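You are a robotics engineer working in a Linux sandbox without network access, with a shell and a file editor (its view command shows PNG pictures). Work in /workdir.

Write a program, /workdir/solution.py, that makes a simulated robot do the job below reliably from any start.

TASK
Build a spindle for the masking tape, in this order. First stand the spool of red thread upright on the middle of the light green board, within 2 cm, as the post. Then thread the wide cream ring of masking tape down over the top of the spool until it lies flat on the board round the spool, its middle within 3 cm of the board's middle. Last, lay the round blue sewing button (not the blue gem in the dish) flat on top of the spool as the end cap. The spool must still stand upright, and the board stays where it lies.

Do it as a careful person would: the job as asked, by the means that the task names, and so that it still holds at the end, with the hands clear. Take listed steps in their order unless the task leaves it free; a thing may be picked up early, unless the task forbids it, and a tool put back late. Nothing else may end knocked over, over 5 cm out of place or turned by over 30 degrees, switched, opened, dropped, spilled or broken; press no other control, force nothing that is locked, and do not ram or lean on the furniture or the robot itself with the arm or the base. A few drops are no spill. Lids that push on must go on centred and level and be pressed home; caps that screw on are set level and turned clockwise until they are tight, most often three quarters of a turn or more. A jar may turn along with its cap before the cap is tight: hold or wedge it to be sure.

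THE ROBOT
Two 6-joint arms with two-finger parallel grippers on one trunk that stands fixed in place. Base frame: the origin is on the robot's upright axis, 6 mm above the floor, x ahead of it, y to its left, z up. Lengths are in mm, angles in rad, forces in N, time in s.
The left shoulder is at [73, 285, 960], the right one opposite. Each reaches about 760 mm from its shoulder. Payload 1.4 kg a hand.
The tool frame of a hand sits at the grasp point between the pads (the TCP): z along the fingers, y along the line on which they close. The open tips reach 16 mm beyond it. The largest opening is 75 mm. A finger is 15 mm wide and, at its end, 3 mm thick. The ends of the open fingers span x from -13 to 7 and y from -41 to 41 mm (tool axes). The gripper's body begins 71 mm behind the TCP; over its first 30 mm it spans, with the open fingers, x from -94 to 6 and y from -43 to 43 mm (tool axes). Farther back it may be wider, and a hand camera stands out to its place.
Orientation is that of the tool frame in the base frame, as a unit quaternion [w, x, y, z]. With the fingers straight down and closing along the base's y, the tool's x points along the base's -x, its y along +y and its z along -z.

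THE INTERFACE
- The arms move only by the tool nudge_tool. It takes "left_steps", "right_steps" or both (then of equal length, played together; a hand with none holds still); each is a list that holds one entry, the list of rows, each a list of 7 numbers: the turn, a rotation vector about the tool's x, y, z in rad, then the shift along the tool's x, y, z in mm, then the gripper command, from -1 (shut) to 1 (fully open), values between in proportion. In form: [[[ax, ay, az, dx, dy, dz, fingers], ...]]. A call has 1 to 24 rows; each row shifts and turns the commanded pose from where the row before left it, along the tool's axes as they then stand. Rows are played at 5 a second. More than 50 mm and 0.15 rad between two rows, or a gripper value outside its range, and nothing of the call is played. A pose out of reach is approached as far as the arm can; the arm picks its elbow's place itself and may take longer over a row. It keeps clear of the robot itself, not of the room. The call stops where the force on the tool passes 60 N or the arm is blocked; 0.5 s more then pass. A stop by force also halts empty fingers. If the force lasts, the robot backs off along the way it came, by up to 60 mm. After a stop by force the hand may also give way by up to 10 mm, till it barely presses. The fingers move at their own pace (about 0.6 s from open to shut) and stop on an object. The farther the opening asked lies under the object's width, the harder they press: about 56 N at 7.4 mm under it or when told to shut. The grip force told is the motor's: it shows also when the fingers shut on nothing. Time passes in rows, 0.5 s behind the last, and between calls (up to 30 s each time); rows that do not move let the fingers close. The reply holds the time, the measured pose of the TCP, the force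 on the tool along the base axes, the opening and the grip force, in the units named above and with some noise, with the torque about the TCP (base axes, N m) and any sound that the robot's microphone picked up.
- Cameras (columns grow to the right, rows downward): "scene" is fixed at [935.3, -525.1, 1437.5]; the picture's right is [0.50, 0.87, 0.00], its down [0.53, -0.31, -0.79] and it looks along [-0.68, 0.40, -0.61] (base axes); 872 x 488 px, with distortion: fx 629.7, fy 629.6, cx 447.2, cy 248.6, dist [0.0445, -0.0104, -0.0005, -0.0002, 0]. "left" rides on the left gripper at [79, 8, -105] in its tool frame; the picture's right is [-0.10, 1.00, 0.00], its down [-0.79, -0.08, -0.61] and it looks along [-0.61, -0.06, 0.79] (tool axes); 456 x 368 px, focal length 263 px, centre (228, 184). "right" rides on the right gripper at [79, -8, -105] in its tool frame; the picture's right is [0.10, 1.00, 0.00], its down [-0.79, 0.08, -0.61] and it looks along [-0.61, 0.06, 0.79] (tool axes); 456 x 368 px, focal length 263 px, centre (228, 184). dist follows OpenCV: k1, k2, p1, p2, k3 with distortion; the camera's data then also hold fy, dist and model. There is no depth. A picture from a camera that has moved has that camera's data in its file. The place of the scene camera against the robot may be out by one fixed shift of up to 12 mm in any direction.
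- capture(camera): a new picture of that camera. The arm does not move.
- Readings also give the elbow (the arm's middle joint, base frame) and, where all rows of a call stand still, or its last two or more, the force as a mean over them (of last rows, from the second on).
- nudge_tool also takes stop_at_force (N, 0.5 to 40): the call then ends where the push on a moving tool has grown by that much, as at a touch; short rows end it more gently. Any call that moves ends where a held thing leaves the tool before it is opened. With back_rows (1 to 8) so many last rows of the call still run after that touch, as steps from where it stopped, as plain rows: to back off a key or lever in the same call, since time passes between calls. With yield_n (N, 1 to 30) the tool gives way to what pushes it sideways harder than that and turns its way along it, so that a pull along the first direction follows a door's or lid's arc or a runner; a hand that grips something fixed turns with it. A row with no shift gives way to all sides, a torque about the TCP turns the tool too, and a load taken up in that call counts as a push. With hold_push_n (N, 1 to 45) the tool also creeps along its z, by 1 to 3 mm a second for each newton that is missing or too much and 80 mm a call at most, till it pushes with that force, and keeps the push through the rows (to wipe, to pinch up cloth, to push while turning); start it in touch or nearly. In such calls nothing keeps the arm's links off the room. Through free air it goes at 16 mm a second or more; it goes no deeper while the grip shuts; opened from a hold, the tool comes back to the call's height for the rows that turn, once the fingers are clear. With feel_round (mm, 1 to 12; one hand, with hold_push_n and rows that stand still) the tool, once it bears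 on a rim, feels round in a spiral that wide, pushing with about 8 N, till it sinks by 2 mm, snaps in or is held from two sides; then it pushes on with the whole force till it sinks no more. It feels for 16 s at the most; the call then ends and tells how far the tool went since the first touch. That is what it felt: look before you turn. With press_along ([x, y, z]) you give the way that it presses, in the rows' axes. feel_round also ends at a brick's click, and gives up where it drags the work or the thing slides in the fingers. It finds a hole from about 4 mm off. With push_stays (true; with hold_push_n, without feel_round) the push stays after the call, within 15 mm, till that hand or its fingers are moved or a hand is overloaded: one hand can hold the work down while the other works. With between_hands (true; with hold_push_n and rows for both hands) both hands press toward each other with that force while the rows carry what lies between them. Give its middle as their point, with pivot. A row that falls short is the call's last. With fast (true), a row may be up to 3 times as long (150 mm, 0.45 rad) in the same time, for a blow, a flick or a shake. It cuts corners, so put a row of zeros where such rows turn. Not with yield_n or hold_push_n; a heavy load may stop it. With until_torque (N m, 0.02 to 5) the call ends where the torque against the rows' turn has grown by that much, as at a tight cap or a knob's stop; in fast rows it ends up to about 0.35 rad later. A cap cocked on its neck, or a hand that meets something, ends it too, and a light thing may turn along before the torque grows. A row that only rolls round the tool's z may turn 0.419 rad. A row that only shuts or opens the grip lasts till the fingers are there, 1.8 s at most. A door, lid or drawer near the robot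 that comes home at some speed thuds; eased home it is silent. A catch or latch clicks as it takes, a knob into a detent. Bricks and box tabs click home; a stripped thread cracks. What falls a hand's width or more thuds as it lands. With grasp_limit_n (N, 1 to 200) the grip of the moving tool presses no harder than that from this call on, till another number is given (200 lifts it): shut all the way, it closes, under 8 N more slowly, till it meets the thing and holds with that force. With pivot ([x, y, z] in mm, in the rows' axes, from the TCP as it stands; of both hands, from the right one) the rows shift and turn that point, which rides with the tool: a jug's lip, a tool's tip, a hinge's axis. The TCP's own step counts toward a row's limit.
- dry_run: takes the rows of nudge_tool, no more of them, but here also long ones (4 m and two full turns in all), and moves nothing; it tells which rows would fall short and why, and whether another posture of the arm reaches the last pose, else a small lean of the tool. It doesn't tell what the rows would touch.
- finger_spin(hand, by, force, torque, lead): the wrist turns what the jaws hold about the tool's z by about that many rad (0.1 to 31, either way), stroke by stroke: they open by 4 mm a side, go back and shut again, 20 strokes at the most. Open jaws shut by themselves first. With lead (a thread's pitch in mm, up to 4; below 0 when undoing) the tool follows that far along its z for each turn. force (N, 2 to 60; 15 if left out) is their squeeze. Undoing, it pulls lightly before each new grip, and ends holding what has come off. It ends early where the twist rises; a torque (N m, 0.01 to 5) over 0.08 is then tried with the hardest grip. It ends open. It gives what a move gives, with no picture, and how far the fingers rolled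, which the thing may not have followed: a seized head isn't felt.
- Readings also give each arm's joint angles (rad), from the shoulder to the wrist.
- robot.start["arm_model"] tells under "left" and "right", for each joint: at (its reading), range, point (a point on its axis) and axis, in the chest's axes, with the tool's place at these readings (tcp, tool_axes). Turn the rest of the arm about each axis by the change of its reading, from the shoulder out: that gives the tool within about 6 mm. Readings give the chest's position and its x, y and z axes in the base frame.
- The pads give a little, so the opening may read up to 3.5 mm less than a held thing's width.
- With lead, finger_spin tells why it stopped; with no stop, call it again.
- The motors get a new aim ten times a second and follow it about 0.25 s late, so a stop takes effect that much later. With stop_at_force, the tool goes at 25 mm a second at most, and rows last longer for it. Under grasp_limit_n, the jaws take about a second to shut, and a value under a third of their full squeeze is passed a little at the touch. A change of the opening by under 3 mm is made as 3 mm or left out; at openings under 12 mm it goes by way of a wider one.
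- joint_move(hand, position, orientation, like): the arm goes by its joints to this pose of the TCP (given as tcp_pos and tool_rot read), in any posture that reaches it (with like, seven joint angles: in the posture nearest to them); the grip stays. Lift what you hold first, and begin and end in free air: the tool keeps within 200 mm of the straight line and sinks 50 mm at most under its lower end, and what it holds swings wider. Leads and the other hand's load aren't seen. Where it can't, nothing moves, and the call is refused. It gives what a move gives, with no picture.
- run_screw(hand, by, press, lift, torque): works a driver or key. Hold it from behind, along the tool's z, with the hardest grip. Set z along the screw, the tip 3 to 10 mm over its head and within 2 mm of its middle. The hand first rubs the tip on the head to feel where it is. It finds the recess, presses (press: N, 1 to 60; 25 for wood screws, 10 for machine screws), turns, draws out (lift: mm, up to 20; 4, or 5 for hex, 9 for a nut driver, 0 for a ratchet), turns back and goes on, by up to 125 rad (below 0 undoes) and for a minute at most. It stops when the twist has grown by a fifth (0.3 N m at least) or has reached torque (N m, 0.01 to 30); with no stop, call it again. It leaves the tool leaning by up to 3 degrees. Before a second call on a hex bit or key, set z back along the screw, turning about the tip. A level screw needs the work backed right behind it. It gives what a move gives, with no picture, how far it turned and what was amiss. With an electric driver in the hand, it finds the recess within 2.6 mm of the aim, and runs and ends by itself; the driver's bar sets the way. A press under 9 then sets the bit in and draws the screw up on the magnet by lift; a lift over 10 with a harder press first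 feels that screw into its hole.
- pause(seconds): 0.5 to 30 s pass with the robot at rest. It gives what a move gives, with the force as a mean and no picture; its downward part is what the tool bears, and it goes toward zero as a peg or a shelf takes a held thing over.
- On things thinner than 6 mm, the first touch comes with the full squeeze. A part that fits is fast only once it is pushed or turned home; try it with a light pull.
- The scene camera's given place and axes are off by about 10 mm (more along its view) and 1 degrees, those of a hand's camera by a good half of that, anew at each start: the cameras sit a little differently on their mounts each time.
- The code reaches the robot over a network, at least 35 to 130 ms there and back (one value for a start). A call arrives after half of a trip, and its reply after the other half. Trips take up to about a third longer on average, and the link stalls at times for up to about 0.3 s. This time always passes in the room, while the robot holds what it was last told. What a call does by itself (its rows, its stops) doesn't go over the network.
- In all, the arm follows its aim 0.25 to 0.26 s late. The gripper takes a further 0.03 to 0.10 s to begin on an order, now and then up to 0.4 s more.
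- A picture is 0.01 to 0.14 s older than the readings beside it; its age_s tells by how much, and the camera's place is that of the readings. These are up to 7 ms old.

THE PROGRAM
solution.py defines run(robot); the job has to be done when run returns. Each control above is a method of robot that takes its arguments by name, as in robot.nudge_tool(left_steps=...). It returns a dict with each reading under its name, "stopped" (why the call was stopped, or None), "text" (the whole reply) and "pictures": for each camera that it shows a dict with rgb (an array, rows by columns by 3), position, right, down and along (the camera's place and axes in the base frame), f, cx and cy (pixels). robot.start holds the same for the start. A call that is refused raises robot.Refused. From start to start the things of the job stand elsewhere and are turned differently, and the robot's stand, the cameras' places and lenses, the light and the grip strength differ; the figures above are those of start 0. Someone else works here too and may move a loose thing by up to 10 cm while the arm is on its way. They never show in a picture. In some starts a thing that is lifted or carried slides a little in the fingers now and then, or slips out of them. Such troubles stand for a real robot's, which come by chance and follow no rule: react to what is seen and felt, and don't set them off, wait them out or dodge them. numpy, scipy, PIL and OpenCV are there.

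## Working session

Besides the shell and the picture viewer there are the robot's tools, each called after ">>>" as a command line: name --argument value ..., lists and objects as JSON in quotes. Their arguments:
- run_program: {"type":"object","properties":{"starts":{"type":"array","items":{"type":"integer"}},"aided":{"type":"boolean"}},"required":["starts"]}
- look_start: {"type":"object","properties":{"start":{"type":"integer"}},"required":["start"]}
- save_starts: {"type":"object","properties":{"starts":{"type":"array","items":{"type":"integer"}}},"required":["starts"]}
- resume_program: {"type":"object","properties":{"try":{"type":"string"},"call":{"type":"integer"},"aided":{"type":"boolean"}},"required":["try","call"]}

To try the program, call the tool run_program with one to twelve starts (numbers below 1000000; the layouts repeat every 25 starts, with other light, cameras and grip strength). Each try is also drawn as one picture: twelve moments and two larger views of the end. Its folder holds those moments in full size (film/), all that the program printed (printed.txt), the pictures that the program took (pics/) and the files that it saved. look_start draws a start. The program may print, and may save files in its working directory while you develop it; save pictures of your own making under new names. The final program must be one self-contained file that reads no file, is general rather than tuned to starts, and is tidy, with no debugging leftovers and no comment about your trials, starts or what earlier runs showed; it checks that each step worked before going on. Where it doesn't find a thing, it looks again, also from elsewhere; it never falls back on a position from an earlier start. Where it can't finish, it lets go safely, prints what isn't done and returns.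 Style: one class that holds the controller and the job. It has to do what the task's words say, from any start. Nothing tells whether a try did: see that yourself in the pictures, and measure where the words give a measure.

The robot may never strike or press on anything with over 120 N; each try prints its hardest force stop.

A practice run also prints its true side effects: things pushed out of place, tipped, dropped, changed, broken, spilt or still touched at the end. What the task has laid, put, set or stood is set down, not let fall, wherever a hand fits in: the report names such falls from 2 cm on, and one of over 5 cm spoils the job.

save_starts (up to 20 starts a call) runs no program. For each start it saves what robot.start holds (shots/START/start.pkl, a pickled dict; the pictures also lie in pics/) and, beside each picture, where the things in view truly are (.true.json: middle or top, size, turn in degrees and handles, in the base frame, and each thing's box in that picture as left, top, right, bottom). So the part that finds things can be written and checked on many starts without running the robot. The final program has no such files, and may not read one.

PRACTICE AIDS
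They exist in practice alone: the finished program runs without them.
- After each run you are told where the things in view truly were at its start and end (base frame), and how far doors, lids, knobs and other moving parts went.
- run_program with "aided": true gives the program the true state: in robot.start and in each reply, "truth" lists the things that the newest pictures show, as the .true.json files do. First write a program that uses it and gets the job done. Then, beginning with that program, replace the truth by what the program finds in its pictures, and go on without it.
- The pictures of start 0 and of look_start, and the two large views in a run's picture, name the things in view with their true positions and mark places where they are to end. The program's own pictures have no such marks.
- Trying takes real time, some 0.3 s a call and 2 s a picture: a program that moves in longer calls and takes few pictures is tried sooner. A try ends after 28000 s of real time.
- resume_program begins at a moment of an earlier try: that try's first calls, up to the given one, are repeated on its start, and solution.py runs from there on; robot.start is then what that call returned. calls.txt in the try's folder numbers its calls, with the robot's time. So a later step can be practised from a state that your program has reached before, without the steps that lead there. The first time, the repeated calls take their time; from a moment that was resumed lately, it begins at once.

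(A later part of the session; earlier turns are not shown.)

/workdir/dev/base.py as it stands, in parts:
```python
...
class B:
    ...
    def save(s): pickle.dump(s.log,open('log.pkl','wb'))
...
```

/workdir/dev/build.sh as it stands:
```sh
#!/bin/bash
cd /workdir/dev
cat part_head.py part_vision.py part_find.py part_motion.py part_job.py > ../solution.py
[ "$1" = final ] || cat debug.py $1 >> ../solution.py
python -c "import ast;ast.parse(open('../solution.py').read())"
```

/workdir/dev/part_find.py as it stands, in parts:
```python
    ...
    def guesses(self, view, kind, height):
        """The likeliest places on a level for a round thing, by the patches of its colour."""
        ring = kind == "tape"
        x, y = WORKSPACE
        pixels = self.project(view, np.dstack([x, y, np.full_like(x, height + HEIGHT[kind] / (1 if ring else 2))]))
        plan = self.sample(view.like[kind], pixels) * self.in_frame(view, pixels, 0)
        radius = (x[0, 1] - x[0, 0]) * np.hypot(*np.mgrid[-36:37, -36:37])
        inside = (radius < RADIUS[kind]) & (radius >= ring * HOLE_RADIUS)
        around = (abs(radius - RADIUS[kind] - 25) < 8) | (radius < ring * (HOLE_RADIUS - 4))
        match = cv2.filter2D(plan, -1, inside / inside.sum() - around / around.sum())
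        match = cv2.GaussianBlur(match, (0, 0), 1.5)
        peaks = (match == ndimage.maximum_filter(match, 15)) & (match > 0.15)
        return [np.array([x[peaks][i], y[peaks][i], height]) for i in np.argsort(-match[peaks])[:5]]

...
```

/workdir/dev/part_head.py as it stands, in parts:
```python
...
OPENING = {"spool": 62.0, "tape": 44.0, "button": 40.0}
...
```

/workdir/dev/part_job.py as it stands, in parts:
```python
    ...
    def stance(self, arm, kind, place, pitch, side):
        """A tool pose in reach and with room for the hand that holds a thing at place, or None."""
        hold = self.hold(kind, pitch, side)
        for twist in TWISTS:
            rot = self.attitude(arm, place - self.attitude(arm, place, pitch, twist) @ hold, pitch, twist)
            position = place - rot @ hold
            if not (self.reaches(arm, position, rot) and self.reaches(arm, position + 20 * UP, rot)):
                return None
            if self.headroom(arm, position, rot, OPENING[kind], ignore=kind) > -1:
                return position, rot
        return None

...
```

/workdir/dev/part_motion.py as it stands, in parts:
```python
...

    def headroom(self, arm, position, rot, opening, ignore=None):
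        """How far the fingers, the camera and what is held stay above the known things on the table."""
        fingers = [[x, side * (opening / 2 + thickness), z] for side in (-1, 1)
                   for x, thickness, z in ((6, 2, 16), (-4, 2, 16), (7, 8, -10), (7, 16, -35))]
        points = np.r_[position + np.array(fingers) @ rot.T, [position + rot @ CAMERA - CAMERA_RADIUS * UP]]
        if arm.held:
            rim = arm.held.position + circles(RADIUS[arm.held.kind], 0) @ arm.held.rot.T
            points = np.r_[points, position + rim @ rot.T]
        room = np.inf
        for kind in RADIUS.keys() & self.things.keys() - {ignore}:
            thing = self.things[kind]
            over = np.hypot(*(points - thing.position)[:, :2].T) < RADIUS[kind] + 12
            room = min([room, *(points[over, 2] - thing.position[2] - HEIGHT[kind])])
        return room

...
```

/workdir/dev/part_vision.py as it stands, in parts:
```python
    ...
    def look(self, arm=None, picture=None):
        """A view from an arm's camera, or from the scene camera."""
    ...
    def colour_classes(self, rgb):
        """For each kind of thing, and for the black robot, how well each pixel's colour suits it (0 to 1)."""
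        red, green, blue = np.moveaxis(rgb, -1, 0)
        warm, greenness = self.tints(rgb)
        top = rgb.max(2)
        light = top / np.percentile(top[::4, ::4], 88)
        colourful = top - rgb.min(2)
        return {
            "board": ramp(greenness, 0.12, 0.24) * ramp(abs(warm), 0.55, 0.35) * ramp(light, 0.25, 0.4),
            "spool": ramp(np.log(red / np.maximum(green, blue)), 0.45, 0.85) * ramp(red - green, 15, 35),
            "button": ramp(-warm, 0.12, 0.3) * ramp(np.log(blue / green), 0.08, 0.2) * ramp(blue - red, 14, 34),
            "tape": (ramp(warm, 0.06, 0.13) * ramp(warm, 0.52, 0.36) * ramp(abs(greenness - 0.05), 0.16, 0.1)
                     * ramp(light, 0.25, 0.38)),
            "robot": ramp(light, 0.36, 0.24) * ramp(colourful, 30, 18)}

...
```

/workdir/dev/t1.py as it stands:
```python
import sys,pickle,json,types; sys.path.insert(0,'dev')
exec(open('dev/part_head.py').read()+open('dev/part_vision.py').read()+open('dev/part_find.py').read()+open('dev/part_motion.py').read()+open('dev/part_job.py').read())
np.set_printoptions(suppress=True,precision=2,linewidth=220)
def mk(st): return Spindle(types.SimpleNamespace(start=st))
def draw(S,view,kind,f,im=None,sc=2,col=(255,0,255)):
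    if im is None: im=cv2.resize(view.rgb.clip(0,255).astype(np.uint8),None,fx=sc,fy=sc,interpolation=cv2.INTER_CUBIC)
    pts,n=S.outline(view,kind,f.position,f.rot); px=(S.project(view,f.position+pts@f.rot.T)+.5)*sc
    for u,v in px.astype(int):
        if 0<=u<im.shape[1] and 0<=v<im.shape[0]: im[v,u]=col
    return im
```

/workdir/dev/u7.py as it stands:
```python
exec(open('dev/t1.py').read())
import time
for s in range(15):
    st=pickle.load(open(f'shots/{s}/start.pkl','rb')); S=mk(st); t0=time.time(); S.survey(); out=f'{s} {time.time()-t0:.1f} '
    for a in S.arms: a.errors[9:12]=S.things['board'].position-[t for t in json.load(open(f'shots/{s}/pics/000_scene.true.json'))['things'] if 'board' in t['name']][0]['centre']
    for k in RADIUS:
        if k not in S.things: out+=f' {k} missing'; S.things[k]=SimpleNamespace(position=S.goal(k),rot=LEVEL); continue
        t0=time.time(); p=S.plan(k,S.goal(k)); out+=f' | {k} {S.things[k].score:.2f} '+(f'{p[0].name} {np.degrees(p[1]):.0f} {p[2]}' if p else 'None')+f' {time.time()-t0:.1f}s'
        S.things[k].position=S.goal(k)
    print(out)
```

```bash
cd /workdir; cat > dev/u8.py <<'E'
exec(open('dev/t1.py').read())
from PIL import Image
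tiles=[]
for s in (4,5,12,14,13):
    st=pickle.load(open(f'shots/{s}/start.pkl','rb')); S=mk(st); v=S.look(None,st['pictures']['scene'])
    b=[t for t in json.load(open(f'shots/{s}/pics/000_scene.true.json'))['things'] if 'spool' in t['name']][0]['box']; u,w=(b[0]+b[2])//2,(b[1]+b[3])//2
    a=np.array(Image.fromarray(st['pictures']['scene']['rgb']).crop((u-30,w-30,u+30,w+30)).resize((300,300),Image.NEAREST))
    l=np.array(Image.fromarray((v.like['spool']*255).astype(np.uint8)).convert('RGB').crop((u-30,w-30,u+30,w+30)).resize((300,300),Image.NEAREST))
    tiles.append(np.vstack([a,l])); print(v.rgb[w:w+10,u].round().tolist())
Image.fromarray(np.hstack(tiles)).save('/tmp/m.png')
E
python dev/u8.py
```

```text
[[207.0, 205.0, 213.0], [206.0, 204.0, 213.0], [207.0, 204.0, 213.0], [210.0, 200.0, 209.0], [199.0, 174.0, 180.0], [157.0, 112.0, 115.0], [126.0, 63.0, 65.0], [120.0, 48.0, 48.0], [116.0, 47.0, 48.0], [121.0, 67.0, 68.0]]
[[206.0, 200.0, 203.0], [205.0, 191.0, 193.0], [192.0, 156.0, 159.0], [159.0, 90.0, 94.0], [137.0, 37.0, 43.0], [139.0, 19.0, 27.0], [142.0, 16.0, 24.0], [140.0, 14.0, 23.0], [137.0, 14.0, 22.0], [132.0, 14.0, 21.0]]
[[225.0, 235.0, 226.0], [225.0, 228.0, 220.0], [210.0, 195.0, 189.0], [168.0, 123.0, 120.0], [133.0, 57.0, 56.0], [128.0, 31.0, 33.0], [130.0, 26.0, 29.0], [126.0, 25.0, 27.0], [117.0, 29.0, 30.0], [121.0, 57.0, 57.0]]
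[[125.0, 24.0, 15.0], [127.0, 24.0, 14.0], [128.0, 24.0, 15.0], [126.0, 24.0, 14.0], [124.0, 24.0, 14.0], [122.0, 24.0, 13.0], [121.0, 23.0, 13.0], [120.0, 23.0, 14.0], [119.0, 22.0, 13.0], [118.0, 22.0, 13.0]]
[[201.0, 177.0, 186.0], [165.0, 119.0, 124.0], [127.0, 52.0, 55.0], [122.0, 22.0, 23.0], [129.0, 18.0, 17.0], [132.0, 17.0, 16.0], [130.0, 17.0, 16.0], [126.0, 18.0, 18.0], [119.0, 19.0, 21.0], [112.0, 27.0, 30.0]]
```

View /tmp/m.png

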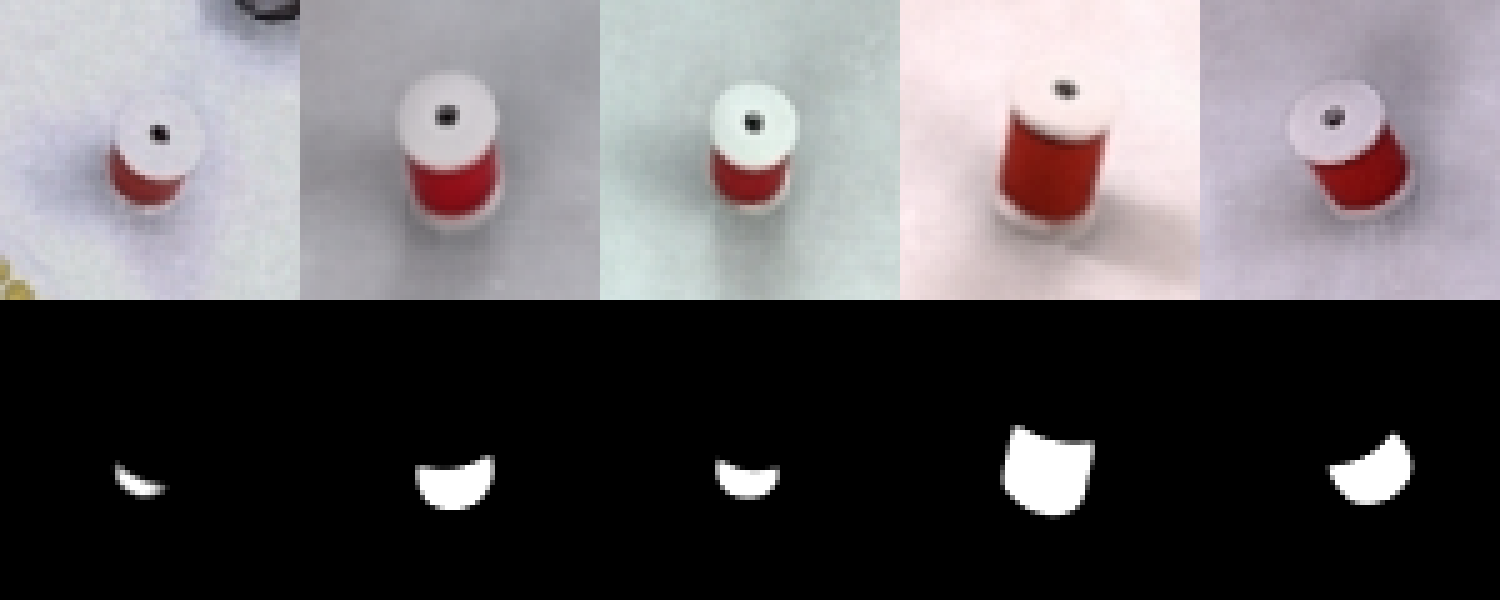

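```bash
cd /workdir; python - <<'E'
def sub(p,*pairs):
    s=open(p).read()
    for a,b in zip(pairs[::2],pairs[1::2]):
        assert a in s,a
        s=s.replace(a,b)
    open(p,'w').write(s)
sub('dev/part_find.py','(match > 0.15)','(match > 0.03)')
sub('dev/part_vision.py','0.45, 0.85)','0.4, 0.7)')
sub('dev/part_motion.py','opening, ignore=None):','opening, margin=12.0, ignore=None):','RADIUS[kind] + 12','RADIUS[kind] + margin')
sub('dev/part_job.py','self.headroom(arm, position, rot, OPENING[kind], ignore=kind) > -1','self.headroom(arm, position, rot, OPENING[kind], 3, kind) > -1 or kind == "tape"')
E
cat > dev/sub.py <<'E'
def sub(p,*pairs):
    p='/workdir/dev/part_%s.py'%p; s=open(p).read()
    for a,b in zip(pairs[::2],pairs[1::2]):
        assert s.count(a)==1,(s.count(a),a)
        s=s.replace(a,b)
    open(p,'w').write(s)
E
dev/build.sh; python dev/u7.py
```

```text
0 0.2  | spool 0.89 right 0 -1.0 0.0s | tape 0.80 right 0 -1.0 0.0s | button 1.00 left 6 1.0 0.1s
1 0.3  | spool 0.83 right 18 -1.0 0.2s | tape 0.96 right 8 -1.0 0.1s | button 1.00 left 18 1.0 0.2s
2 0.2  | spool 0.90 right 18 -1.0 0.2s | tape 0.91 right 6 -1.0 0.1s | button 1.00 left 12 1.0 0.1s
3 0.2  | spool 0.87 right 34 -1.0 0.4s | tape 0.92 right 34 -1.0 0.4s | button 1.00 left 28 1.0 0.3s
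4 0.3  | spool 0.67 right 48 -1.0 0.3s | tape 0.80 right 10 -1.0 0.1s | button 1.00 left 0 1.0 0.0s
5 0.2  | spool 0.83 right 16 -1.0 0.2s | tape 0.98 right 0 -1.0 0.0s | button 1.00 left 8 1.0 0.1s
6 0.2  | spool 0.89 right 48 -1.0 0.5s | tape 0.87 right 50 -1.0 0.5s | button 1.00 left 24 1.0 0.2s
7 0.2  | spool 0.95 right 24 -1.0 0.3s | tape 0.77 right 22 -1.0 0.2s | button 1.00 left 30 1.0 0.4s
8 0.2  | spool 0.92 right 20 -1.0 0.2s | tape 0.93 right 14 -1.0 0.2s | button 1.00 right 18 1.0 0.2s
9 0.2  | spool 0.88 right 30 -1.0 0.3s | tape 0.95 right 30 -1.0 0.3s | button 1.00 left 32 1.0 0.3s
10 0.2  | spool 0.88 right 12 -1.0 0.1s | tape 0.96 right 10 -1.0 0.1s | button 1.00 left 4 1.0 0.1s
11 0.2  | spool 0.90 right 20 -1.0 0.2s | tape 0.80 right 14 -1.0 0.1s | button 1.00 left 4 1.0 0.1s
12 0.2  | spool 0.86 right 24 -1.0 0.3s | tape 0.85 right 6 -1.0 0.1s | button 1.00 left 10 1.0 0.1s
13 0.2  | spool 0.86 right 16 -1.0 0.2s | tape 0.90 right 14 -1.0 0.1s | button 1.00 left 0 1.0 0.0s
14 0.2  | spool 0.83 right 44 -1.0 0.4s | tape 0.80 right 32 -1.0 0.4s | button 1.00 left 20 1.0 0.2s
```

>>> run_program --starts '[0]' --aided true

```text
start 0: the program ran to its end; ended at 228 s after 181 calls; force stops 0; side effects: button was dropped, not set down; picture: runs/005_start0/film.png
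truly, at the start (base frame, mm): thread spool middle [489.0, -284.0, 795.0], turned -103.0 degrees; small green backdrop board middle [415.0, -32.0, 776.0], turned 91.0 degrees; masking tape middle [388.0, -383.0, 786.0], turned -162.0 degrees; button middle [399.0, 258.0, 776.0], turned -50.0 degrees; spoon middle [635.0, -27.0, 783.0], turned -86.0 degrees
truly, at the end (base frame, mm): thread spool middle [419.0, -31.0, 799.0], turned -68.0 degrees; small green backdrop board middle [415.0, -32.0, 776.0], turned 91.0 degrees; masking tape middle [420.0, -29.0, 790.0], turned -111.0 degrees; button middle [440.0, -47.0, 780.0], turned -111.0 degrees; water bead pouch middle [708.0, -320.0, 780.0]
truly, parts that move: kitchen scale tare button slides from 0 (shut) to 2 (open) mm: -0 at the start, -0 to -0 on the way, -0 at the end
Not done: the button is nowhere to be seen
calls 181 real 269
```

```bash
cd /workdir; cut -c1-210 runs/005_start0/trace.txt
```

```text
#0 look -> view0 spool[74.0 -252.0 -0.5] t0 tape[-27.0 -351.0 -0.5] t0 button[-16.0 290.0 0.3] t0
#0 fit board -> <[416.8 -21.2 780.1] tilt 0.4 s0.95/0.94> 
  #0 fit spool -> <[485.4 -268.5 779.0] tilt 0.0 s0.89/0.89> 
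#0 sight(view0, spool, [416.8 -21.2 780.1], within=inf) -> <[485.4 -268.5 779.0] tilt 0.0 s0.89/0.89> 
  #0 fit tape -> <[382.6 -363.8 776.0] tilt 0.0 s0.80/0.80> 
#0 sight(view0, tape, [416.8 -21.2 780.1], within=inf) -> <[382.6 -363.8 776.0] tilt 0.0 s0.80/0.80> 
  #0 fit button -> <[400.4 268.8 780.6] tilt 0.0 s1.00/1.00> 
#0 sight(view0, button, [416.8 -21.2 780.1], within=inf) -> <[400.4 268.8 780.6] tilt 0.0 s1.00/1.00> 
#0 t0 transfer(spool)
  #0 plan(spool, [416.8 -21.2 784.1]) -> (right, 0.00, -1.00) 
    #1 travel(left, [300.1 299.9 974.2], R(p2.9), pace=40) -> True calls 1 err [1.631 -0.574 -0.366]
  #1 park(left) -> None 
  #1 t4 calibrate(right)
    #3 travel(right, [315.8 -89.7 1002.7], R(p13.7), pace=40) -> True calls 1 err [-0.9 5.7 1.4]
    #4 look -> view4 spool[490.8 -273.2 779.6] t0 tape[389.8 -372.2 779.6] t0 button[400.8 268.8 780.4] t0
    #4 fit board -> <[427.7 -26.2 775.4] tilt 2.1 s1.00/0.87> 
    #4 solve_errors -> [0.1, 1.4, -1.1, 1.5, -1.0, -0.4, 0.0, -0.0, 0.0, 5.0, 3.3, 5.7, 1.8, 2.7, -6.6] misfit 1.7 n 1 tips 1 
    #5 travel(right, [393.8 -53.5 960.9], R(p0.0), pace=40) -> True calls 1 err [1.5 -6.8 -0.5]
    #6 look -> view6 spool[490.8 -273.2 779.6] t0 tape[389.8 -372.2 779.6] t0 button[400.8 268.8 780.4] t0
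    #6 fit board -> <[416.1 -24.7 777.1] tilt 0.4 s0.94/0.57> 
    #6 solve_errors -> [0.8, 0.7, -0.2, 1.8, -1.2, 0.2, -0.4, 0.5, 0.6, 12.9, 4.1, 5.7, 3.1, 3.3, -5.8] misfit 2.7 n 2 tips 2 
    #7 travel(right, [298.1 -38.5 969.7], R(p18.3), pace=40) -> True calls 1 err [-1.263 -1.123 -1.128]
    #8 look -> view8 spool[490.8 -273.2 779.6] t0 tape[389.8 -372.2 779.6] t0 button[400.8 268.8 780.4] t0
    #8 fit board -> <[417.5 -21.2 780.5] tilt 0.4 s0.92/0.88> 
    #8 solve_errors -> [0.1, 1.1, -0.8, 1.9, -1.4, -0.6, -0.5, 1.0, 0.5, 9.4, 6.9, 6.3, 2.9, 3.7, -5.9] misfit 2.4 n 3 tips 3 
    #9 travel(right, [333.7 -75.7 924.5], R(p22.9), pace=40) -> True calls 1 err [1.726 1.317 1.347]
    #10 look -> view10 spool[490.8 -273.2 779.6] t0 tape[389.8 -372.2 779.6] t0 button[400.8 268.8 780.4] t0
    #10 fit board -> <[415.2 -20.2 779.1] tilt 0.2 s0.99/0.75> 
    #10 solve_errors -> [-1.2, 1.7, -0.6, 1.9, -1.7, -2.0, -1.3, 0.2, 0.4, 3.8, 11.4, 5.5, 2.6, 3.6, -6.0] misfit 4.2 n 4 tips 4 
    #11 travel(right, [399.1 -24.5 905.7], R(p0.0), pace=40) -> True calls 1 err [-1.179 -0.757 0.564]
    #12 look -> view12 spool[490.8 -273.2 779.6] t0 tape[389.8 -372.2 779.6] t0 button[400.8 268.8 780.4] t0
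    #12 fit board -> <[416.7 -21.8 780.0] tilt 0.6 s0.97/0.62> 
    #12 solve_errors -> [-1.2, 0.9, 0.0, 1.7, -1.7, -2.0, -0.6, -0.1, 0.5, 5.0, 12.7, 6.1, 2.5, 3.9, -6.1] misfit 4.3 n 5 tips 5 
  = calibrate -> None 
  #12 t20 inspect(right, ())
    #13 travel(right, [405.1 -19.8 911.3], R(p0.0), pace=40) -> True calls 1 err [0.500 -0.126 -0.463]
    #14 look -> view14 spool[490.8 -273.2 779.6] t0 tape[389.8 -372.2 779.6] t0 button[400.8 268.8 780.4] t0
  = inspect -> None 
= transfer -> False 
#14 t21 transfer(spool)
  #14 plan(spool, [416.8 -21.2 784.1]) -> (right, 0.00, -1.00) 
  #14 park(left) -> None 
  #14 t21 pick(right, spool, 0.00, -1.00)
    #16 travel(right, [485.4 -268.5 932.0], R(p0.0)) -> True calls 1 err [-5.2 -2.6 -1.2]
    #17 look -> view17 spool[490.8 -273.2 779.6] t0 tape[389.8 -372.2 779.6] t0 button[400.8 268.8 780.4] t0
      #17 fit spool -> <[485.9 -276.5 780.7] tilt 0.0 s0.89/0.89> 
    #17 sight(view17, spool, [485.4 -268.5 779.0], within=130) -> <[485.9 -276.5 780.7] tilt 0.0 s0.89/0.89> 
      #26 settle(right, [485.9 -276.5 868.7], R(p0.0), 2) -> True calls 8 err [-2.2 -1.6 -4.1]
    #26 move(right, [485.9 -276.5 868.7], R(p0.0), tolerance=2) -> True calls 9 err [-2.2 -1.6 -4.1]
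    #27 look -> view27 spool[490.8 -273.2 779.6] t0 tape[389.8 -372.2 779.6] t0 button[400.8 268.8 780.4] t0
      #27 fit spool -> <[485.9 -277.4 779.7] tilt 0.0 s0.89/0.89> 
      #27 fit spool -> <[485.9 -277.4 779.7] tilt 0.0 s0.89/0.89> 
    #27 sight(view27, spool, [485.9 -276.5 780.7], within=130) -> <[485.9 -277.4 779.7] tilt 0.0 s0.89/0.89> 
      #30 settle(right, [485.9 -277.4 812.7], R(p0.0), 2) -> True calls 2 err [-1.383 -0.365 1.063]
    #30 move(right, [485.9 -277.4 812.7], R(p0.0), tolerance=2) -> True calls 3 err [-1.383 -0.365 1.063]
    #31 look -> view31 spool[490.8 -273.2 779.6] t0 tape[389.8 -372.2 779.6] t0 button[400.8 268.8 780.4] t0
      #31 fit spool -> <[485.0 -276.7 779.1] tilt 0.0 s0.96/0.96> 
      #31 fit spool -> <[485.0 -276.7 779.1] tilt 0.0 s0.96/0.96> 
    #31 sight(view31, spool, [485.9 -277.4 779.7], within=130) -> <[485.0 -276.7 779.1] tilt 0.0 s0.96/0.96> 
    #31 settle(right, [485.0 -276.7 812.1], R(p0.0), 2) -> True calls 0 err [-0.515 -1.075 1.584]
    #32 grip(right, 22.00) -> 26.00 
    #33 move(right, [484.5 -277.8 843.7], R(p0.9)) -> True calls 1 err [-1.0 0.4 -3.2]
    #34 look -> view34 spool[489.8 -275.2 807.6] t1 tape[389.8 -372.2 779.6] t0 button[400.8 268.8 780.4] t0
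      #34 fit spool -> <[483.2 -277.3 810.2] tilt 0.8 s0.99/0.79> 
    #34 check_held(right, view34) -> True tool [-0.2 0.1 30.3] world <[483.2 -277.3 810.2] tilt 0.8> w 26.0
  = pick -> True 
  #34 t46 place(right, spool, 0.00)
    #35 travel(right, [417.4 -20.9 840.4], R(p1.8), clearance=10, pace=15) -> True calls 1 err [-1.4 0.3 3.6]
      #36 settle(right, [417.4 -20.9 840.4], R(p1.8), 1.50) -> True calls 0 err [0.461 -0.770 0.704]
    #36 move(right, [417.4 -20.9 840.4], R(p1.8), tolerance=1.50) -> True calls 1 err [0.461 -0.770 0.704]
    #37 look -> view37 spool[419.8 -19.2 806.6] t1 tape[389.8 -372.2 779.6] t0 button[400.8 268.8 780.4] t0
      #37 fit spool -> <[417.2 -22.0 810.6] tilt 0.3 s0.96/0.77> 
    #37 check_held(right, view37) -> True tool [-0.3 0.1 30.5] world <[417.2 -22.0 810.6] tilt 0.3> w 26.0
      #46 settle(right, [417.3 -20.8 821.6], R(p1.7), 1.50) -> True calls 8 err [2.218 2.864 -2.200]
    #46 move(right, [417.3 -20.8 821.6], R(p1.7), tolerance=1.50) -> True calls 9 err [2.218 2.864 -2.200]
    #47 look -> view47 spool[422.8 -17.2 785.6] t1 tape[389.8 -372.2 779.6] t0 button[400.8 268.8 780.4] t0
      #47 fit spool -> <[420.0 -17.2 789.5] tilt 2.6 s0.95/0.75> 
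    #47 check_held(right, view47) -> True tool [-1.2 0.4 29.9] world <[420.0 -17.2 789.5] tilt 2.6> w 26.0
    #50 settle(right, [417.2 -21.0 821.0], R(p3.4), 2) -> True calls 3 err [-0.185 0.177 1.037]
      #51 move(right, [417.0 -20.8 813.0], R(p4.0), pace=4) -> True calls 1 err [0.1 0.1 4.9]
    #51 lower(right, 7) -> True calls 1 at [417.2 -20.7 817.9] F [8.3, 4.7, 5.1]
      #53 move(right, [420.0 -19.3 867.8], R(p3.7)) -> True calls 1 err [0.9 1.3 -3.3]
    #53 let_go(right, 55) -> None 
  = place -> True 
  #53 t70 inspect(right, (spool))
    #54 move(right, [421.0 -17.9 870.1], R(p3.5), pace=20) -> True calls 1 err [0.007 -0.039 -0.031]
    #55 travel(right, [405.1 -19.8 911.3], R(p0.0), pace=40) -> True calls 1 err [-0.9 -0.3 -5.1]
    #56 look -> view56 spool[420.8 -20.2 783.6] t0 tape[389.8 -372.2 779.6] t0 button[400.8 268.8 780.4] t0
      #56 fit spool -> <[419.1 -19.0 785.1] tilt 0.0 s0.80/0.80> 
      #56 fit spool -> <[419.1 -19.0 785.1] tilt 0.0 s0.80/0.80> 
    #56 sight(view56, spool, [416.8 -21.2 784.1]) -> <[419.1 -19.0 785.1] tilt 0.0 s0.80/0.80> 
  = inspect -> None 
= transfer -> True 
#56 t72 transfer(tape)
  #56 plan(tape, [419.1 -19.0 785.1]) -> (right, 0.00, -1.00) 
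  #56 park(left) -> None 
  #56 t72 pick(right, tape, 0.00, -1.00)
    #58 travel(right, [382.1 -317.3 918.0], R(p0.0)) -> True calls 1 err [1.6 -1.8 4.7]
    #59 look -> view59 spool[420.8 -20.2 783.6] t0 tape[389.8 -372.2 779.6] t0 button[400.8 268.8 780.4] t0
      #59 fit tape -> <[384.3 -374.8 780.7] tilt 0.0 s0.95/0.92> 
      #59 fit tape -> <[384.3 -374.8 780.7] tilt 0.0 s0.95/0.92> 
    #59 sight(view59, tape, [382.6 -363.8 776.0], within=130) -> <[384.3 -374.8 780.7] tilt 0.0 s0.95/0.92> 
      #68 settle(right, [385.3 -328.3 857.7], R(p0.0), 2) -> True calls 8 err [0.041 0.746 -2.751]
    #68 move(right, [385.3 -328.3 857.7], R(p0.0), tolerance=2) -> True calls 9 err [0.041 0.746 -2.751]
    #69 look -> view69 spool[420.8 -20.2 783.6] t0 tape[389.8 -372.2 779.6] t0 button[400.8 268.8 780.4] t0
      #69 fit tape -> <[383.7 -372.7 779.1] tilt 0.0 s0.95/0.86> 
      #69 fit tape -> <[383.7 -372.7 779.1] tilt 0.0 s0.95/0.86> 
    #69 sight(view69, tape, [384.3 -374.8 780.7], within=130) -> <[383.7 -372.7 779.1] tilt 0.0 s0.95/0.86> 
      #71 settle(right, [384.5 -326.2 801.1], R(p0.0), 2) -> True calls 1 err [-0.099 -0.117 -0.089]
    #71 move(right, [384.5 -326.2 801.1], R(p0.0), tolerance=2) -> True calls 2 err [-0.099 -0.117 -0.089]
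    #72 look -> view72 spool[420.8 -20.2 783.6] t0 tape[389.8 -372.2 779.6] t0 button[400.8 268.8 780.4] t0
      #72 fit tape -> <[383.1 -372.1 778.5] tilt 0.0 s0.94/0.64> 
      #72 fit tape -> <[383.1 -372.1 778.5] tilt 0.0 s0.94/0.64> 
    #72 sight(view72, tape, [383.7 -372.7 779.1], within=130) -> <[383.1 -372.1 778.5] tilt 0.0 s0.94/0.64> 
    #72 settle(right, [383.8 -325.6 800.5], R(p0.0), 2) -> True calls 0 err [0.568 -0.722 0.528]
    #73 grip(right, 35.00) -> 18.70 
    #74 move(right, [384.4 -326.3 831.0], R(p0.1)) -> True calls 1 err [-0.111 0.092 -0.873]
    #75 look -> view75 spool[420.8 -20.2 783.6] t0 tape[392.8 -372.2 808.6] t0 button[400.8 268.8 780.4] t0
      #75 fit tape -> <[385.7 -371.8 808.8] tilt 1.2 s0.93/0.64> 
    #75 check_held(right, view75) -> True tool [-5.1 -45.3 21.3] world <[385.7 -371.8 808.8] tilt 1.2> w 18.7
  = pick -> True 
  #75 t97 place(right, tape, 0.00)
    #76 travel(right, [379.7 -93.6 831.9], R(p1.0), clearance=10, pace=20) -> True calls 1 err [1.543 0.450 2.315]
    #77 look -> view77 spool[420.8 -20.2 783.6] t0 tape[413.8 -128.2 810.6] t1 button[400.8 268.8 780.4] t0
      #77 fit tape -> <[410.3 -127.9 812.2] tilt 0.5 s0.97/0.73> 
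    #77 check_held(right, view77) -> True tool [-5.2 -45.3 21.3] world <[410.3 -127.9 812.2] tilt 0.5> w 18.7
    #77 sight(view77, spool, [419.1 -19.0 785.1]) -> None 
    #78 travel(right, [384.0 9.8 859.8], R(p0.9), clearance=10, pace=15) -> True calls 1 err [0.793 -0.016 0.226]
      #87 settle(right, [384.0 9.8 859.8], R(p0.9), 1.50) -> True calls 8 err [4.9 3.7 2.5]
    #87 move(right, [384.0 9.8 859.8], R(p0.9), tolerance=1.50) -> True calls 9 err [4.9 3.7 2.5]
    #88 look -> view88 spool[420.8 -20.2 783.6] t0 tape[424.8 -14.2 837.6] t1 button[400.8 268.8 780.4] t0
      #88 fit tape -> <[424.3 -15.0 841.0] tilt 1.3 s0.97/0.72> 
    #88 check_held(right, view88) -> True tool [-5.1 -45.2 21.2] world <[424.3 -15.0 841.0] tilt 1.3> w 18.7
      #97 settle(right, [384.1 9.8 816.6], R(p1.0), 1.50) -> True calls 8 err [4.9 5.1 1.6]
    #97 move(right, [384.1 9.8 816.6], R(p1.0), tolerance=1.50) -> True calls 9 err [4.9 5.1 1.6]
    #98 look -> view98 spool[420.8 -20.2 783.6] t0 tape[425.8 -14.2 793.6] t1 button[400.8 268.8 780.4] t0
      #98 fit tape -> <[424.6 -13.5 796.7] tilt 1.4 s0.97/0.72> 
    #98 check_held(right, view98) -> True tool [-5.2 -45.4 21.5] world <[424.6 -13.5 796.7] tilt 1.4> w 18.7
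    #105 settle(right, [383.9 9.8 817.0], R(p1.1), 2) -> True calls 7 err [0.340 -0.815 -1.641]
      #106 move(right, [384.2 9.0 803.3], R(p1.3), pace=4) -> True calls 1 err [1.2 1.1 5.6]
    #106 lower(right, 10) -> True calls 1 at [385.4 10.1 808.9] F [1.1, 2.2, 2.5]
      #108 move(right, [384.3 9.4 859.4], R(p1.5)) -> True calls 1 err [0.990 -2.208 -2.090]
    #108 let_go(right, 30) -> None 
  = place -> True 
  #108 t136 inspect(right, (spool, tape))
    #109 move(right, [385.3 7.0 870.1], R(p1.1), pace=20) -> True calls 1 err [-0.343 -0.286 0.098]
    #110 travel(right, [405.1 -19.8 911.3], R(p0.0), pace=40) -> True calls 1 err [-2.981 2.518 2.880]
    #111 look -> view111 spool[420.8 -20.2 783.6] t0 tape[421.8 -18.2 783.6] t0 button[400.8 268.8 780.4] t0
      #111 fit spool -> <[420.8 -22.3 783.9] tilt 0.0 s0.68/0.68> 
      #111 fit spool -> <[420.8 -22.3 784.0] tilt 0.0 s0.68/0.68> 
    #111 sight(view111, spool, [416.8 -21.2 784.1]) -> <[420.8 -22.3 783.9] tilt 0.0 s0.68/0.68> 
      #111 fit tape -> <[421.1 -20.7 787.0] tilt 0.0 s0.93/0.90> 
      #111 fit tape -> <[421.1 -20.7 787.0] tilt 0.0 s0.93/0.90> 
    #111 sight(view111, tape, [420.8 -22.3 783.9]) -> <[421.1 -20.7 787.0] tilt 0.0 s0.93/0.90> 
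  = inspect -> None 
= transfer -> True 
#111 t138 transfer(button)
  #111 plan(button, [420.8 -22.3 826.9]) -> (left, 0.10, 1.00) 
    #112 travel(right, [305.1 -287.4 980.3], R(p2.9), pace=40) -> True calls 1 err [0.254 2.025 1.591]
  #112 park(right) -> None 
  #112 t142 calibrate(left)
    #114 travel(left, [321.3 54.0 1002.4], R(p13.7), pace=40) -> True calls 1 err [1.827 -0.986 2.684]
    #115 look -> view115 spool[420.8 -20.2 783.6] t0 tape[421.8 -18.2 783.6] t0 button[400.8 268.8 780.4] t0
    #115 fit board -> <[414.6 -42.4 775.5] tilt 1.7 s0.99/0.89> 
    #115 solve_errors -> [-2.2, -0.6, 0.1, 1.8, -1.3, 0.1, -0.0, 0.0, 0.0, 1.9, 2.8, 3.3, -1.3, 4.0, -0.8] misfit 0.9 n 1 tips 1 
    #116 travel(left, [359.4 -15.8 955.4], R(p6.0), pace=40) -> True calls 1 err [-1.056 1.861 -0.744]
    #117 look -> view117 spool[420.8 -20.2 783.6] t0 tape[421.8 -18.2 783.6] t0 button[400.8 268.8 780.4] t0
    #117 fit board -> <[417.4 -19.8 781.7] tilt 0.8 s0.96/0.78> 
    #117 solve_errors -> [-0.9, -1.0, 1.0, 0.6, -0.7, 1.5, 1.2, 0.3, 0.7, 5.6, 7.8, 10.4, -0.9, 4.4, -0.6] misfit 2.8 n 2 tips 2 
    #118 travel(left, [361.8 92.2 965.1], R(p20.3), pace=40) -> True calls 1 err [-1.214 1.713 -1.683]
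    #119 look -> view119 spool[420.8 -20.2 783.6] t0 tape[421.8 -18.2 783.6] t0 button[400.8 268.8 780.4] t0
    #119 fit board -> <[417.2 -20.9 780.2] tilt 0.3 s0.95/0.67> 
    #119 solve_errors -> [-0.6, -1.5, 1.7, 0.5, -0.7, 1.6, 1.4, -0.3, 0.5, 8.0, 9.6, 10.0, -0.9, 4.7, -0.4] misfit 6.4 n 3 tips 3 
    #120 travel(left, [330.9 45.4 917.0], R(p26.9), pace=40) -> True calls 1 err [-0.615 -0.930 0.477]
    #121 look -> view121 spool[420.8 -20.2 783.6] t0 tape[421.8 -18.2 783.6] t0 button[400.8 268.8 780.4] t0
    #121 fit board -> <[415.5 -20.5 779.3] tilt 0.3 s0.79/0.61> 
    #121 solve_errors -> [-0.4, -1.8, 1.8, 1.0, -0.5, 2.0, 1.6, -1.0, 0.4, 9.9, 10.1, 8.3, -1.1, 5.3, -0.3] misfit 5.7 n 4 tips 4 
    #122 travel(left, [396.5 -13.8 904.6], R(p2.0), pace=40) -> True calls 1 err [1.680 -0.961 1.070]
    #123 look -> view123 spool[420.8 -20.2 783.6] t0 tape[421.8 -18.2 783.6] t0 button[400.8 268.8 780.4] t0
    #123 fit board -> <[418.7 -19.7 781.1] tilt 0.5 s0.95/0.57> 
    #123 solve_errors -> [0.5, -1.5, 1.4, 1.1, -0.4, 2.7, 1.5, -1.1, 1.2, 13.1, 15.1, 7.7, -1.0, 4.9, -0.2] misfit 8.5 n 5 tips 5 
  = calibrate -> None 
  #123 t155 inspect(left, (spool, tape))
    #124 travel(left, [399.9 -16.8 910.0], R(p4.0), pace=40) -> True calls 1 err [-2.6 1.7 -7.2]
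    #125 look -> view125 spool[420.8 -20.2 783.6] t0 tape[421.8 -18.2 783.6] t0 button[400.8 268.8 780.4] t0
      #125 fit spool -> <[421.9 -20.2 783.5] tilt 0.0 s0.90/0.90> 
      #125 fit spool -> <[421.9 -20.2 783.5] tilt 0.0 s0.90/0.90> 
    #125 sight(view125, spool, [416.8 -21.2 784.1]) -> <[421.9 -20.2 783.5] tilt 0.0 s0.90/0.90> 
      #125 fit tape -> <[422.0 -16.7 787.2] tilt 0.0 s0.97/0.95> 
      #125 fit tape -> <[422.0 -16.7 787.2] tilt 0.0 s0.97/0.95> 
    #125 sight(view125, tape, [421.9 -20.2 783.5]) -> <[422.0 -16.7 787.2] tilt 0.0 s0.97/0.95> 
  = inspect -> None 
= transfer -> False 
#125 t157 transfer(button)
  #125 plan(button, [421.9 -20.2 826.5]) -> (left, 0.07, 1.00) 
  #125 park(right) -> None 
  #125 t157 pick(left, button, 0.07, 1.00)
    #127 travel(left, [392.4 269.5 920.7], R(p4.0)) -> True calls 1 err [-0.024 -0.979 0.342]
    #128 look -> view128 spool[420.8 -20.2 783.6] t0 tape[421.8 -18.2 783.6] t0 button[400.8 268.8 780.4] t0
      #128 fit button -> <[404.0 269.3 778.4] tilt 0.0 s1.00/1.00> 
      #128 fit button -> <[404.0 269.3 778.4] tilt 0.0 s1.00/1.00> 
    #128 sight(view128, button, [400.4 268.8 780.6], within=130) -> <[404.0 269.3 778.4] tilt 0.0 s1.00/1.00> 
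      #130 settle(left, [400.6 269.6 853.6], R(p4.0), 2) -> True calls 1 err [-0.262 0.127 -0.400]
    #130 move(left, [400.6 269.6 853.6], R(p4.0), tolerance=2) -> True calls 2 err [-0.262 0.127 -0.400]
    #131 look -> view131 spool[420.8 -20.2 783.6] t0 tape[421.8 -18.2 783.6] t0 button[400.8 268.8 780.4] t0
      #131 fit button -> <[403.5 269.0 780.2] tilt 0.0 s1.00/1.00> 
      #131 fit button -> <[403.5 269.0 780.2] tilt 0.0 s1.00/1.00> 
    #131 sight(view131, button, [404.0 269.3 778.4], within=130) -> <[403.5 269.0 780.2] tilt 0.0 s1.00/1.00> 
      #132 settle(left, [403.9 269.0 800.6], R(p4.0), 2) -> True calls 0 err [-0.853 1.275 -0.123]
    #132 move(left, [403.9 269.0 800.6], R(p4.0), tolerance=2) -> True calls 1 err [-0.853 1.275 -0.123]
    #133 look -> view133 spool[420.8 -20.2 783.6] t0 tape[421.8 -18.2 783.6] t0 button[415.8 331.8 780.4] t0
      #133 fit button -> <[416.3 331.0 781.8] tilt 0.0 s1.00/1.00> 
    #133 sight(view133, button, [403.5 269.0 780.2], within=130) -> <[416.3 331.0 781.8] tilt 0.0 s1.00/1.00> 
  = pick -> False 
    #135 move(left, [399.7 270.7 850.3], R(p3.9)) -> True calls 1 err [0.477 0.955 2.802]
  #135 let_go(left, 40.00) -> None 
= transfer -> False 
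#135 t172 transfer(button)
  #135 plan(button, [421.9 -20.2 826.5]) -> (left, 0.07, 1.00) 
  #135 park(right) -> None 
  #135 t172 pick(left, button, 0.07, 1.00)
    #136 move(left, [399.5 271.8 870.1], R(p4.2), pace=20) -> True calls 1 err [0.450 -0.749 0.513]
    #138 travel(left, [408.4 330.3 921.9], R(p4.0)) -> True calls 1 err [-0.420 0.154 -1.082]
    #139 look -> view139 spool[420.8 -20.2 783.6] t0 tape[421.8 -18.2 783.6] t0 button[415.8 331.8 780.4] t0
      #139 fit button -> <[419.8 332.4 779.7] tilt 0.0 s1.00/1.00> 
      #139 fit button -> <[419.8 332.4 779.7] tilt 0.0 s1.00/1.00> 
    #139 sight(view139, button, [416.3 331.0 781.8], within=130) -> <[419.8 332.4 779.7] tilt 0.0 s1.00/1.00> 
      #140 settle(left, [416.4 332.0 855.0], R(p4.0), 2) -> True calls 0 err [-0.745 -0.481 -0.516]
    #140 move(left, [416.4 332.0 855.0], R(p4.0), tolerance=2) -> True calls 1 err [-0.745 -0.481 -0.516]
    #141 look -> view141 spool[420.8 -20.2 783.6] t0 tape[421.8 -18.2 783.6] t0 button[415.8 331.8 780.4] t0
      #141 fit button -> <[417.8 330.8 779.8] tilt 0.0 s1.00/1.00> 
      #141 fit button -> <[417.8 330.8 779.8] tilt 0.0 s1.00/1.00> 
    #141 sight(view141, button, [419.8 332.4 779.7], within=130) -> <[417.8 330.8 779.8] tilt 0.0 s1.00/1.00> 
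      #142 settle(left, [418.2 330.8 800.2], R(p4.0), 2) -> True calls 0 err [0.244 -1.314 0.835]
    #142 move(left, [418.2 330.8 800.2], R(p4.0), tolerance=2) -> True calls 1 err [0.244 -1.314 0.835]
    #143 look -> view143 spool[420.8 -20.2 783.6] t0 tape[421.8 -18.2 783.6] t0 button[415.8 331.8 780.4] t0
      #143 fit button -> <[417.4 329.6 781.0] tilt 0.0 s1.00/1.00> 
      #143 fit button -> <[417.4 329.6 781.0] tilt 0.0 s1.00/1.00> 
    #143 sight(view143, button, [417.8 330.8 779.8], within=130) -> <[417.4 329.6 781.0] tilt 0.0 s1.00/1.00> 
    #143 settle(left, [417.8 329.6 801.3], R(p4.0), 1.20) -> True calls 0 err [0.577 -0.120 -0.348]
      #144 move(left, [418.4 329.5 795.0], R(p4.3), pace=4) -> True calls 1 err [-0.882 -0.731 2.832]
    #144 lower(left, 4) -> True calls 1 at [417.5 328.7 797.8] F [-3.2, -0.4, 4.3]
    #145 grip(left, 18.00) -> 20.80 
    #146 move(left, [417.5 328.7 827.8], R(p4.3)) -> True calls 1 err [1.661 0.496 -2.546]
    #147 look -> view147 spool[420.8 -20.2 783.6] t0 tape[421.8 -18.2 783.6] t0 button[415.8 330.8 806.4] t1
      #147 fit button -> <[419.5 329.0 807.4] tilt 1.0 s1.00/0.79> 
    #147 check_held(left, view147) -> True tool [1.0 -0.2 17.9] world <[419.5 329.0 807.4] tilt 1.0> w 20.8
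  = pick -> True 
  #147 t187 place(left, button, 0.07)
    #148 travel(left, [421.3 90.0 828.0], R(p3.1), clearance=10, pace=20) -> True calls 1 err [2.2 0.3 3.2]
    #149 look -> view149 spool[420.8 -20.2 783.6] t0 tape[421.8 -18.2 783.6] t0 button[423.8 91.8 813.4] t1
      #149 fit button -> <[423.6 89.7 812.7] tilt 0.6 s1.00/0.79> 
    #149 check_held(left, view149) -> True tool [0.7 -0.3 18.5] world <[423.6 89.7 812.7] tilt 0.6> w 20.8
      #149 fit spool -> <[417.6 -16.3 789.5] tilt 0.0 s0.94/0.94> 
      #149 fit spool -> <[417.6 -16.3 789.5] tilt 0.0 s0.94/0.94> 
    #149 sight(view149, spool, [421.9 -20.2 783.5]) -> <[417.6 -16.3 789.5] tilt 0.0 s0.94/0.94> 
    #150 travel(left, [417.5 -15.8 863.0], R(p3.2), clearance=10, pace=15) -> True calls 1 err [0.696 -0.828 0.711]
      #151 settle(left, [417.5 -15.8 863.0], R(p3.2), 1.50) -> True calls 0 err [0.073 -0.669 -0.627]
    #151 move(left, [417.5 -15.8 863.0], R(p3.2), tolerance=1.50) -> True calls 1 err [0.073 -0.669 -0.627]
    #152 look -> view152 spool[420.8 -20.2 783.6] t0 tape[421.8 -18.2 783.6] t0 button[417.8 -15.2 845.4] t1
      #152 fit button -> <[417.5 -16.7 844.7] tilt 2.3 s0.98/0.70> 
    #152 check_held(left, view152) -> True tool [0.8 -0.3 17.6] world <[417.5 -16.7 844.7] tilt 2.3> w 20.8
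      #152 fit spool -> <[419.1 -21.7 784.1] tilt 0.0 s0.89/0.89> 
      #152 fit spool -> <[419.1 -21.7 784.1] tilt 0.0 s0.89/0.89> 
    #152 sight(view152, spool, [417.6 -16.3 789.5], within=10) -> <[419.1 -21.7 784.1] tilt 0.0 s0.89/0.89> 
      #161 settle(left, [419.6 -22.0 849.8], R(p0.9), 1.50) -> True calls 8 err [3.2 -1.8 6.5]
    #161 move(left, [419.6 -22.0 849.8], R(p0.9), tolerance=1.50) -> True calls 9 err [3.2 -1.8 6.5]
    #162 look -> view162 spool[420.8 -20.2 783.6] t0 tape[421.8 -18.2 783.6] t0 button[420.8 -22.2 838.4] t1
      #162 fit button -> <[422.8 -23.9 838.3] tilt 1.8 s0.89/0.64> 
    #162 check_held(left, view162) -> True tool [0.8 -0.1 17.9] world <[422.8 -23.9 838.3] tilt 1.8> w 20.8
      #162 fit spool -> <[422.0 -22.1 783.9] tilt 0.0 s0.90/0.90> 
      #162 fit spool -> <[422.0 -22.1 783.9] tilt 0.0 s0.90/0.90> 
    #162 sight(view162, spool, [419.1 -21.7 784.1], within=10) -> <[422.0 -22.1 783.9] tilt 0.0 s0.90/0.90> 
    #166 settle(left, [422.6 -22.2 849.8], R(p1.1), 1.20) -> True calls 4 err [-1.048 0.841 0.688]
      #175 settle(left, [422.6 -22.2 846.0], R(p1.1), 1.20) -> True calls 8 err [5.2 -5.2 8.8]
    #175 move(left, [422.6 -22.2 846.0], R(p1.1), tolerance=1.20, pace=3) -> True calls 9 err [5.2 -5.2 8.8]
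      #177 move(left, [426.2 -24.4 902.4], R(p4.3)) -> True calls 1 err [-2.5 1.8 4.6]
    #177 let_go(left, 40) -> None 
  = place -> True 
  #177 t222 inspect(left, (spool, tape, button))
    #178 travel(left, [399.9 -16.8 910.0], R(p4.0), pace=40) -> True calls 1 err [3.1 -2.1 -0.8]
    #179 look -> view179 spool[420.8 -20.2 783.6] t0 tape[421.8 -18.2 783.6] t0 button[441.8 -36.2 784.4] t0
      #179 fit spool -> <[420.7 -22.0 783.2] tilt 0.0 s0.88/0.88> 
    #179 sight(view179, spool, [416.8 -21.2 784.1]) -> <[420.7 -22.0 783.2] tilt 0.0 s0.88/0.88> 
      #179 fit tape -> <[420.8 -18.6 787.3] tilt 0.0 s0.98/0.97> 
      #179 fit tape -> <[420.8 -18.6 787.3] tilt 0.0 s0.98/0.97> 
    #179 sight(view179, tape, [420.7 -22.0 783.2]) -> <[420.8 -18.6 787.3] tilt 0.0 s0.98/0.97> 
    #179 sight(view179, button, [420.7 -22.0 826.2]) -> None 
  = inspect -> None 
= transfer -> False 
#179 t224 transfer(button)
  #180 look -> view180 spool[420.8 -20.2 783.6] t0 tape[421.8 -18.2 783.6] t0 button[441.8 -36.2 784.4] t0
  #180 sight(view180, button, [416.8 -21.2 780.1], inf) -> None 
#180 park(right) -> None 
  #181 travel(left, [313.2 315.0 981.9], R(p2.9), pace=40) -> True calls 1 err [-2.9 -3.2 3.7]
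#181 park(left) -> None 
```

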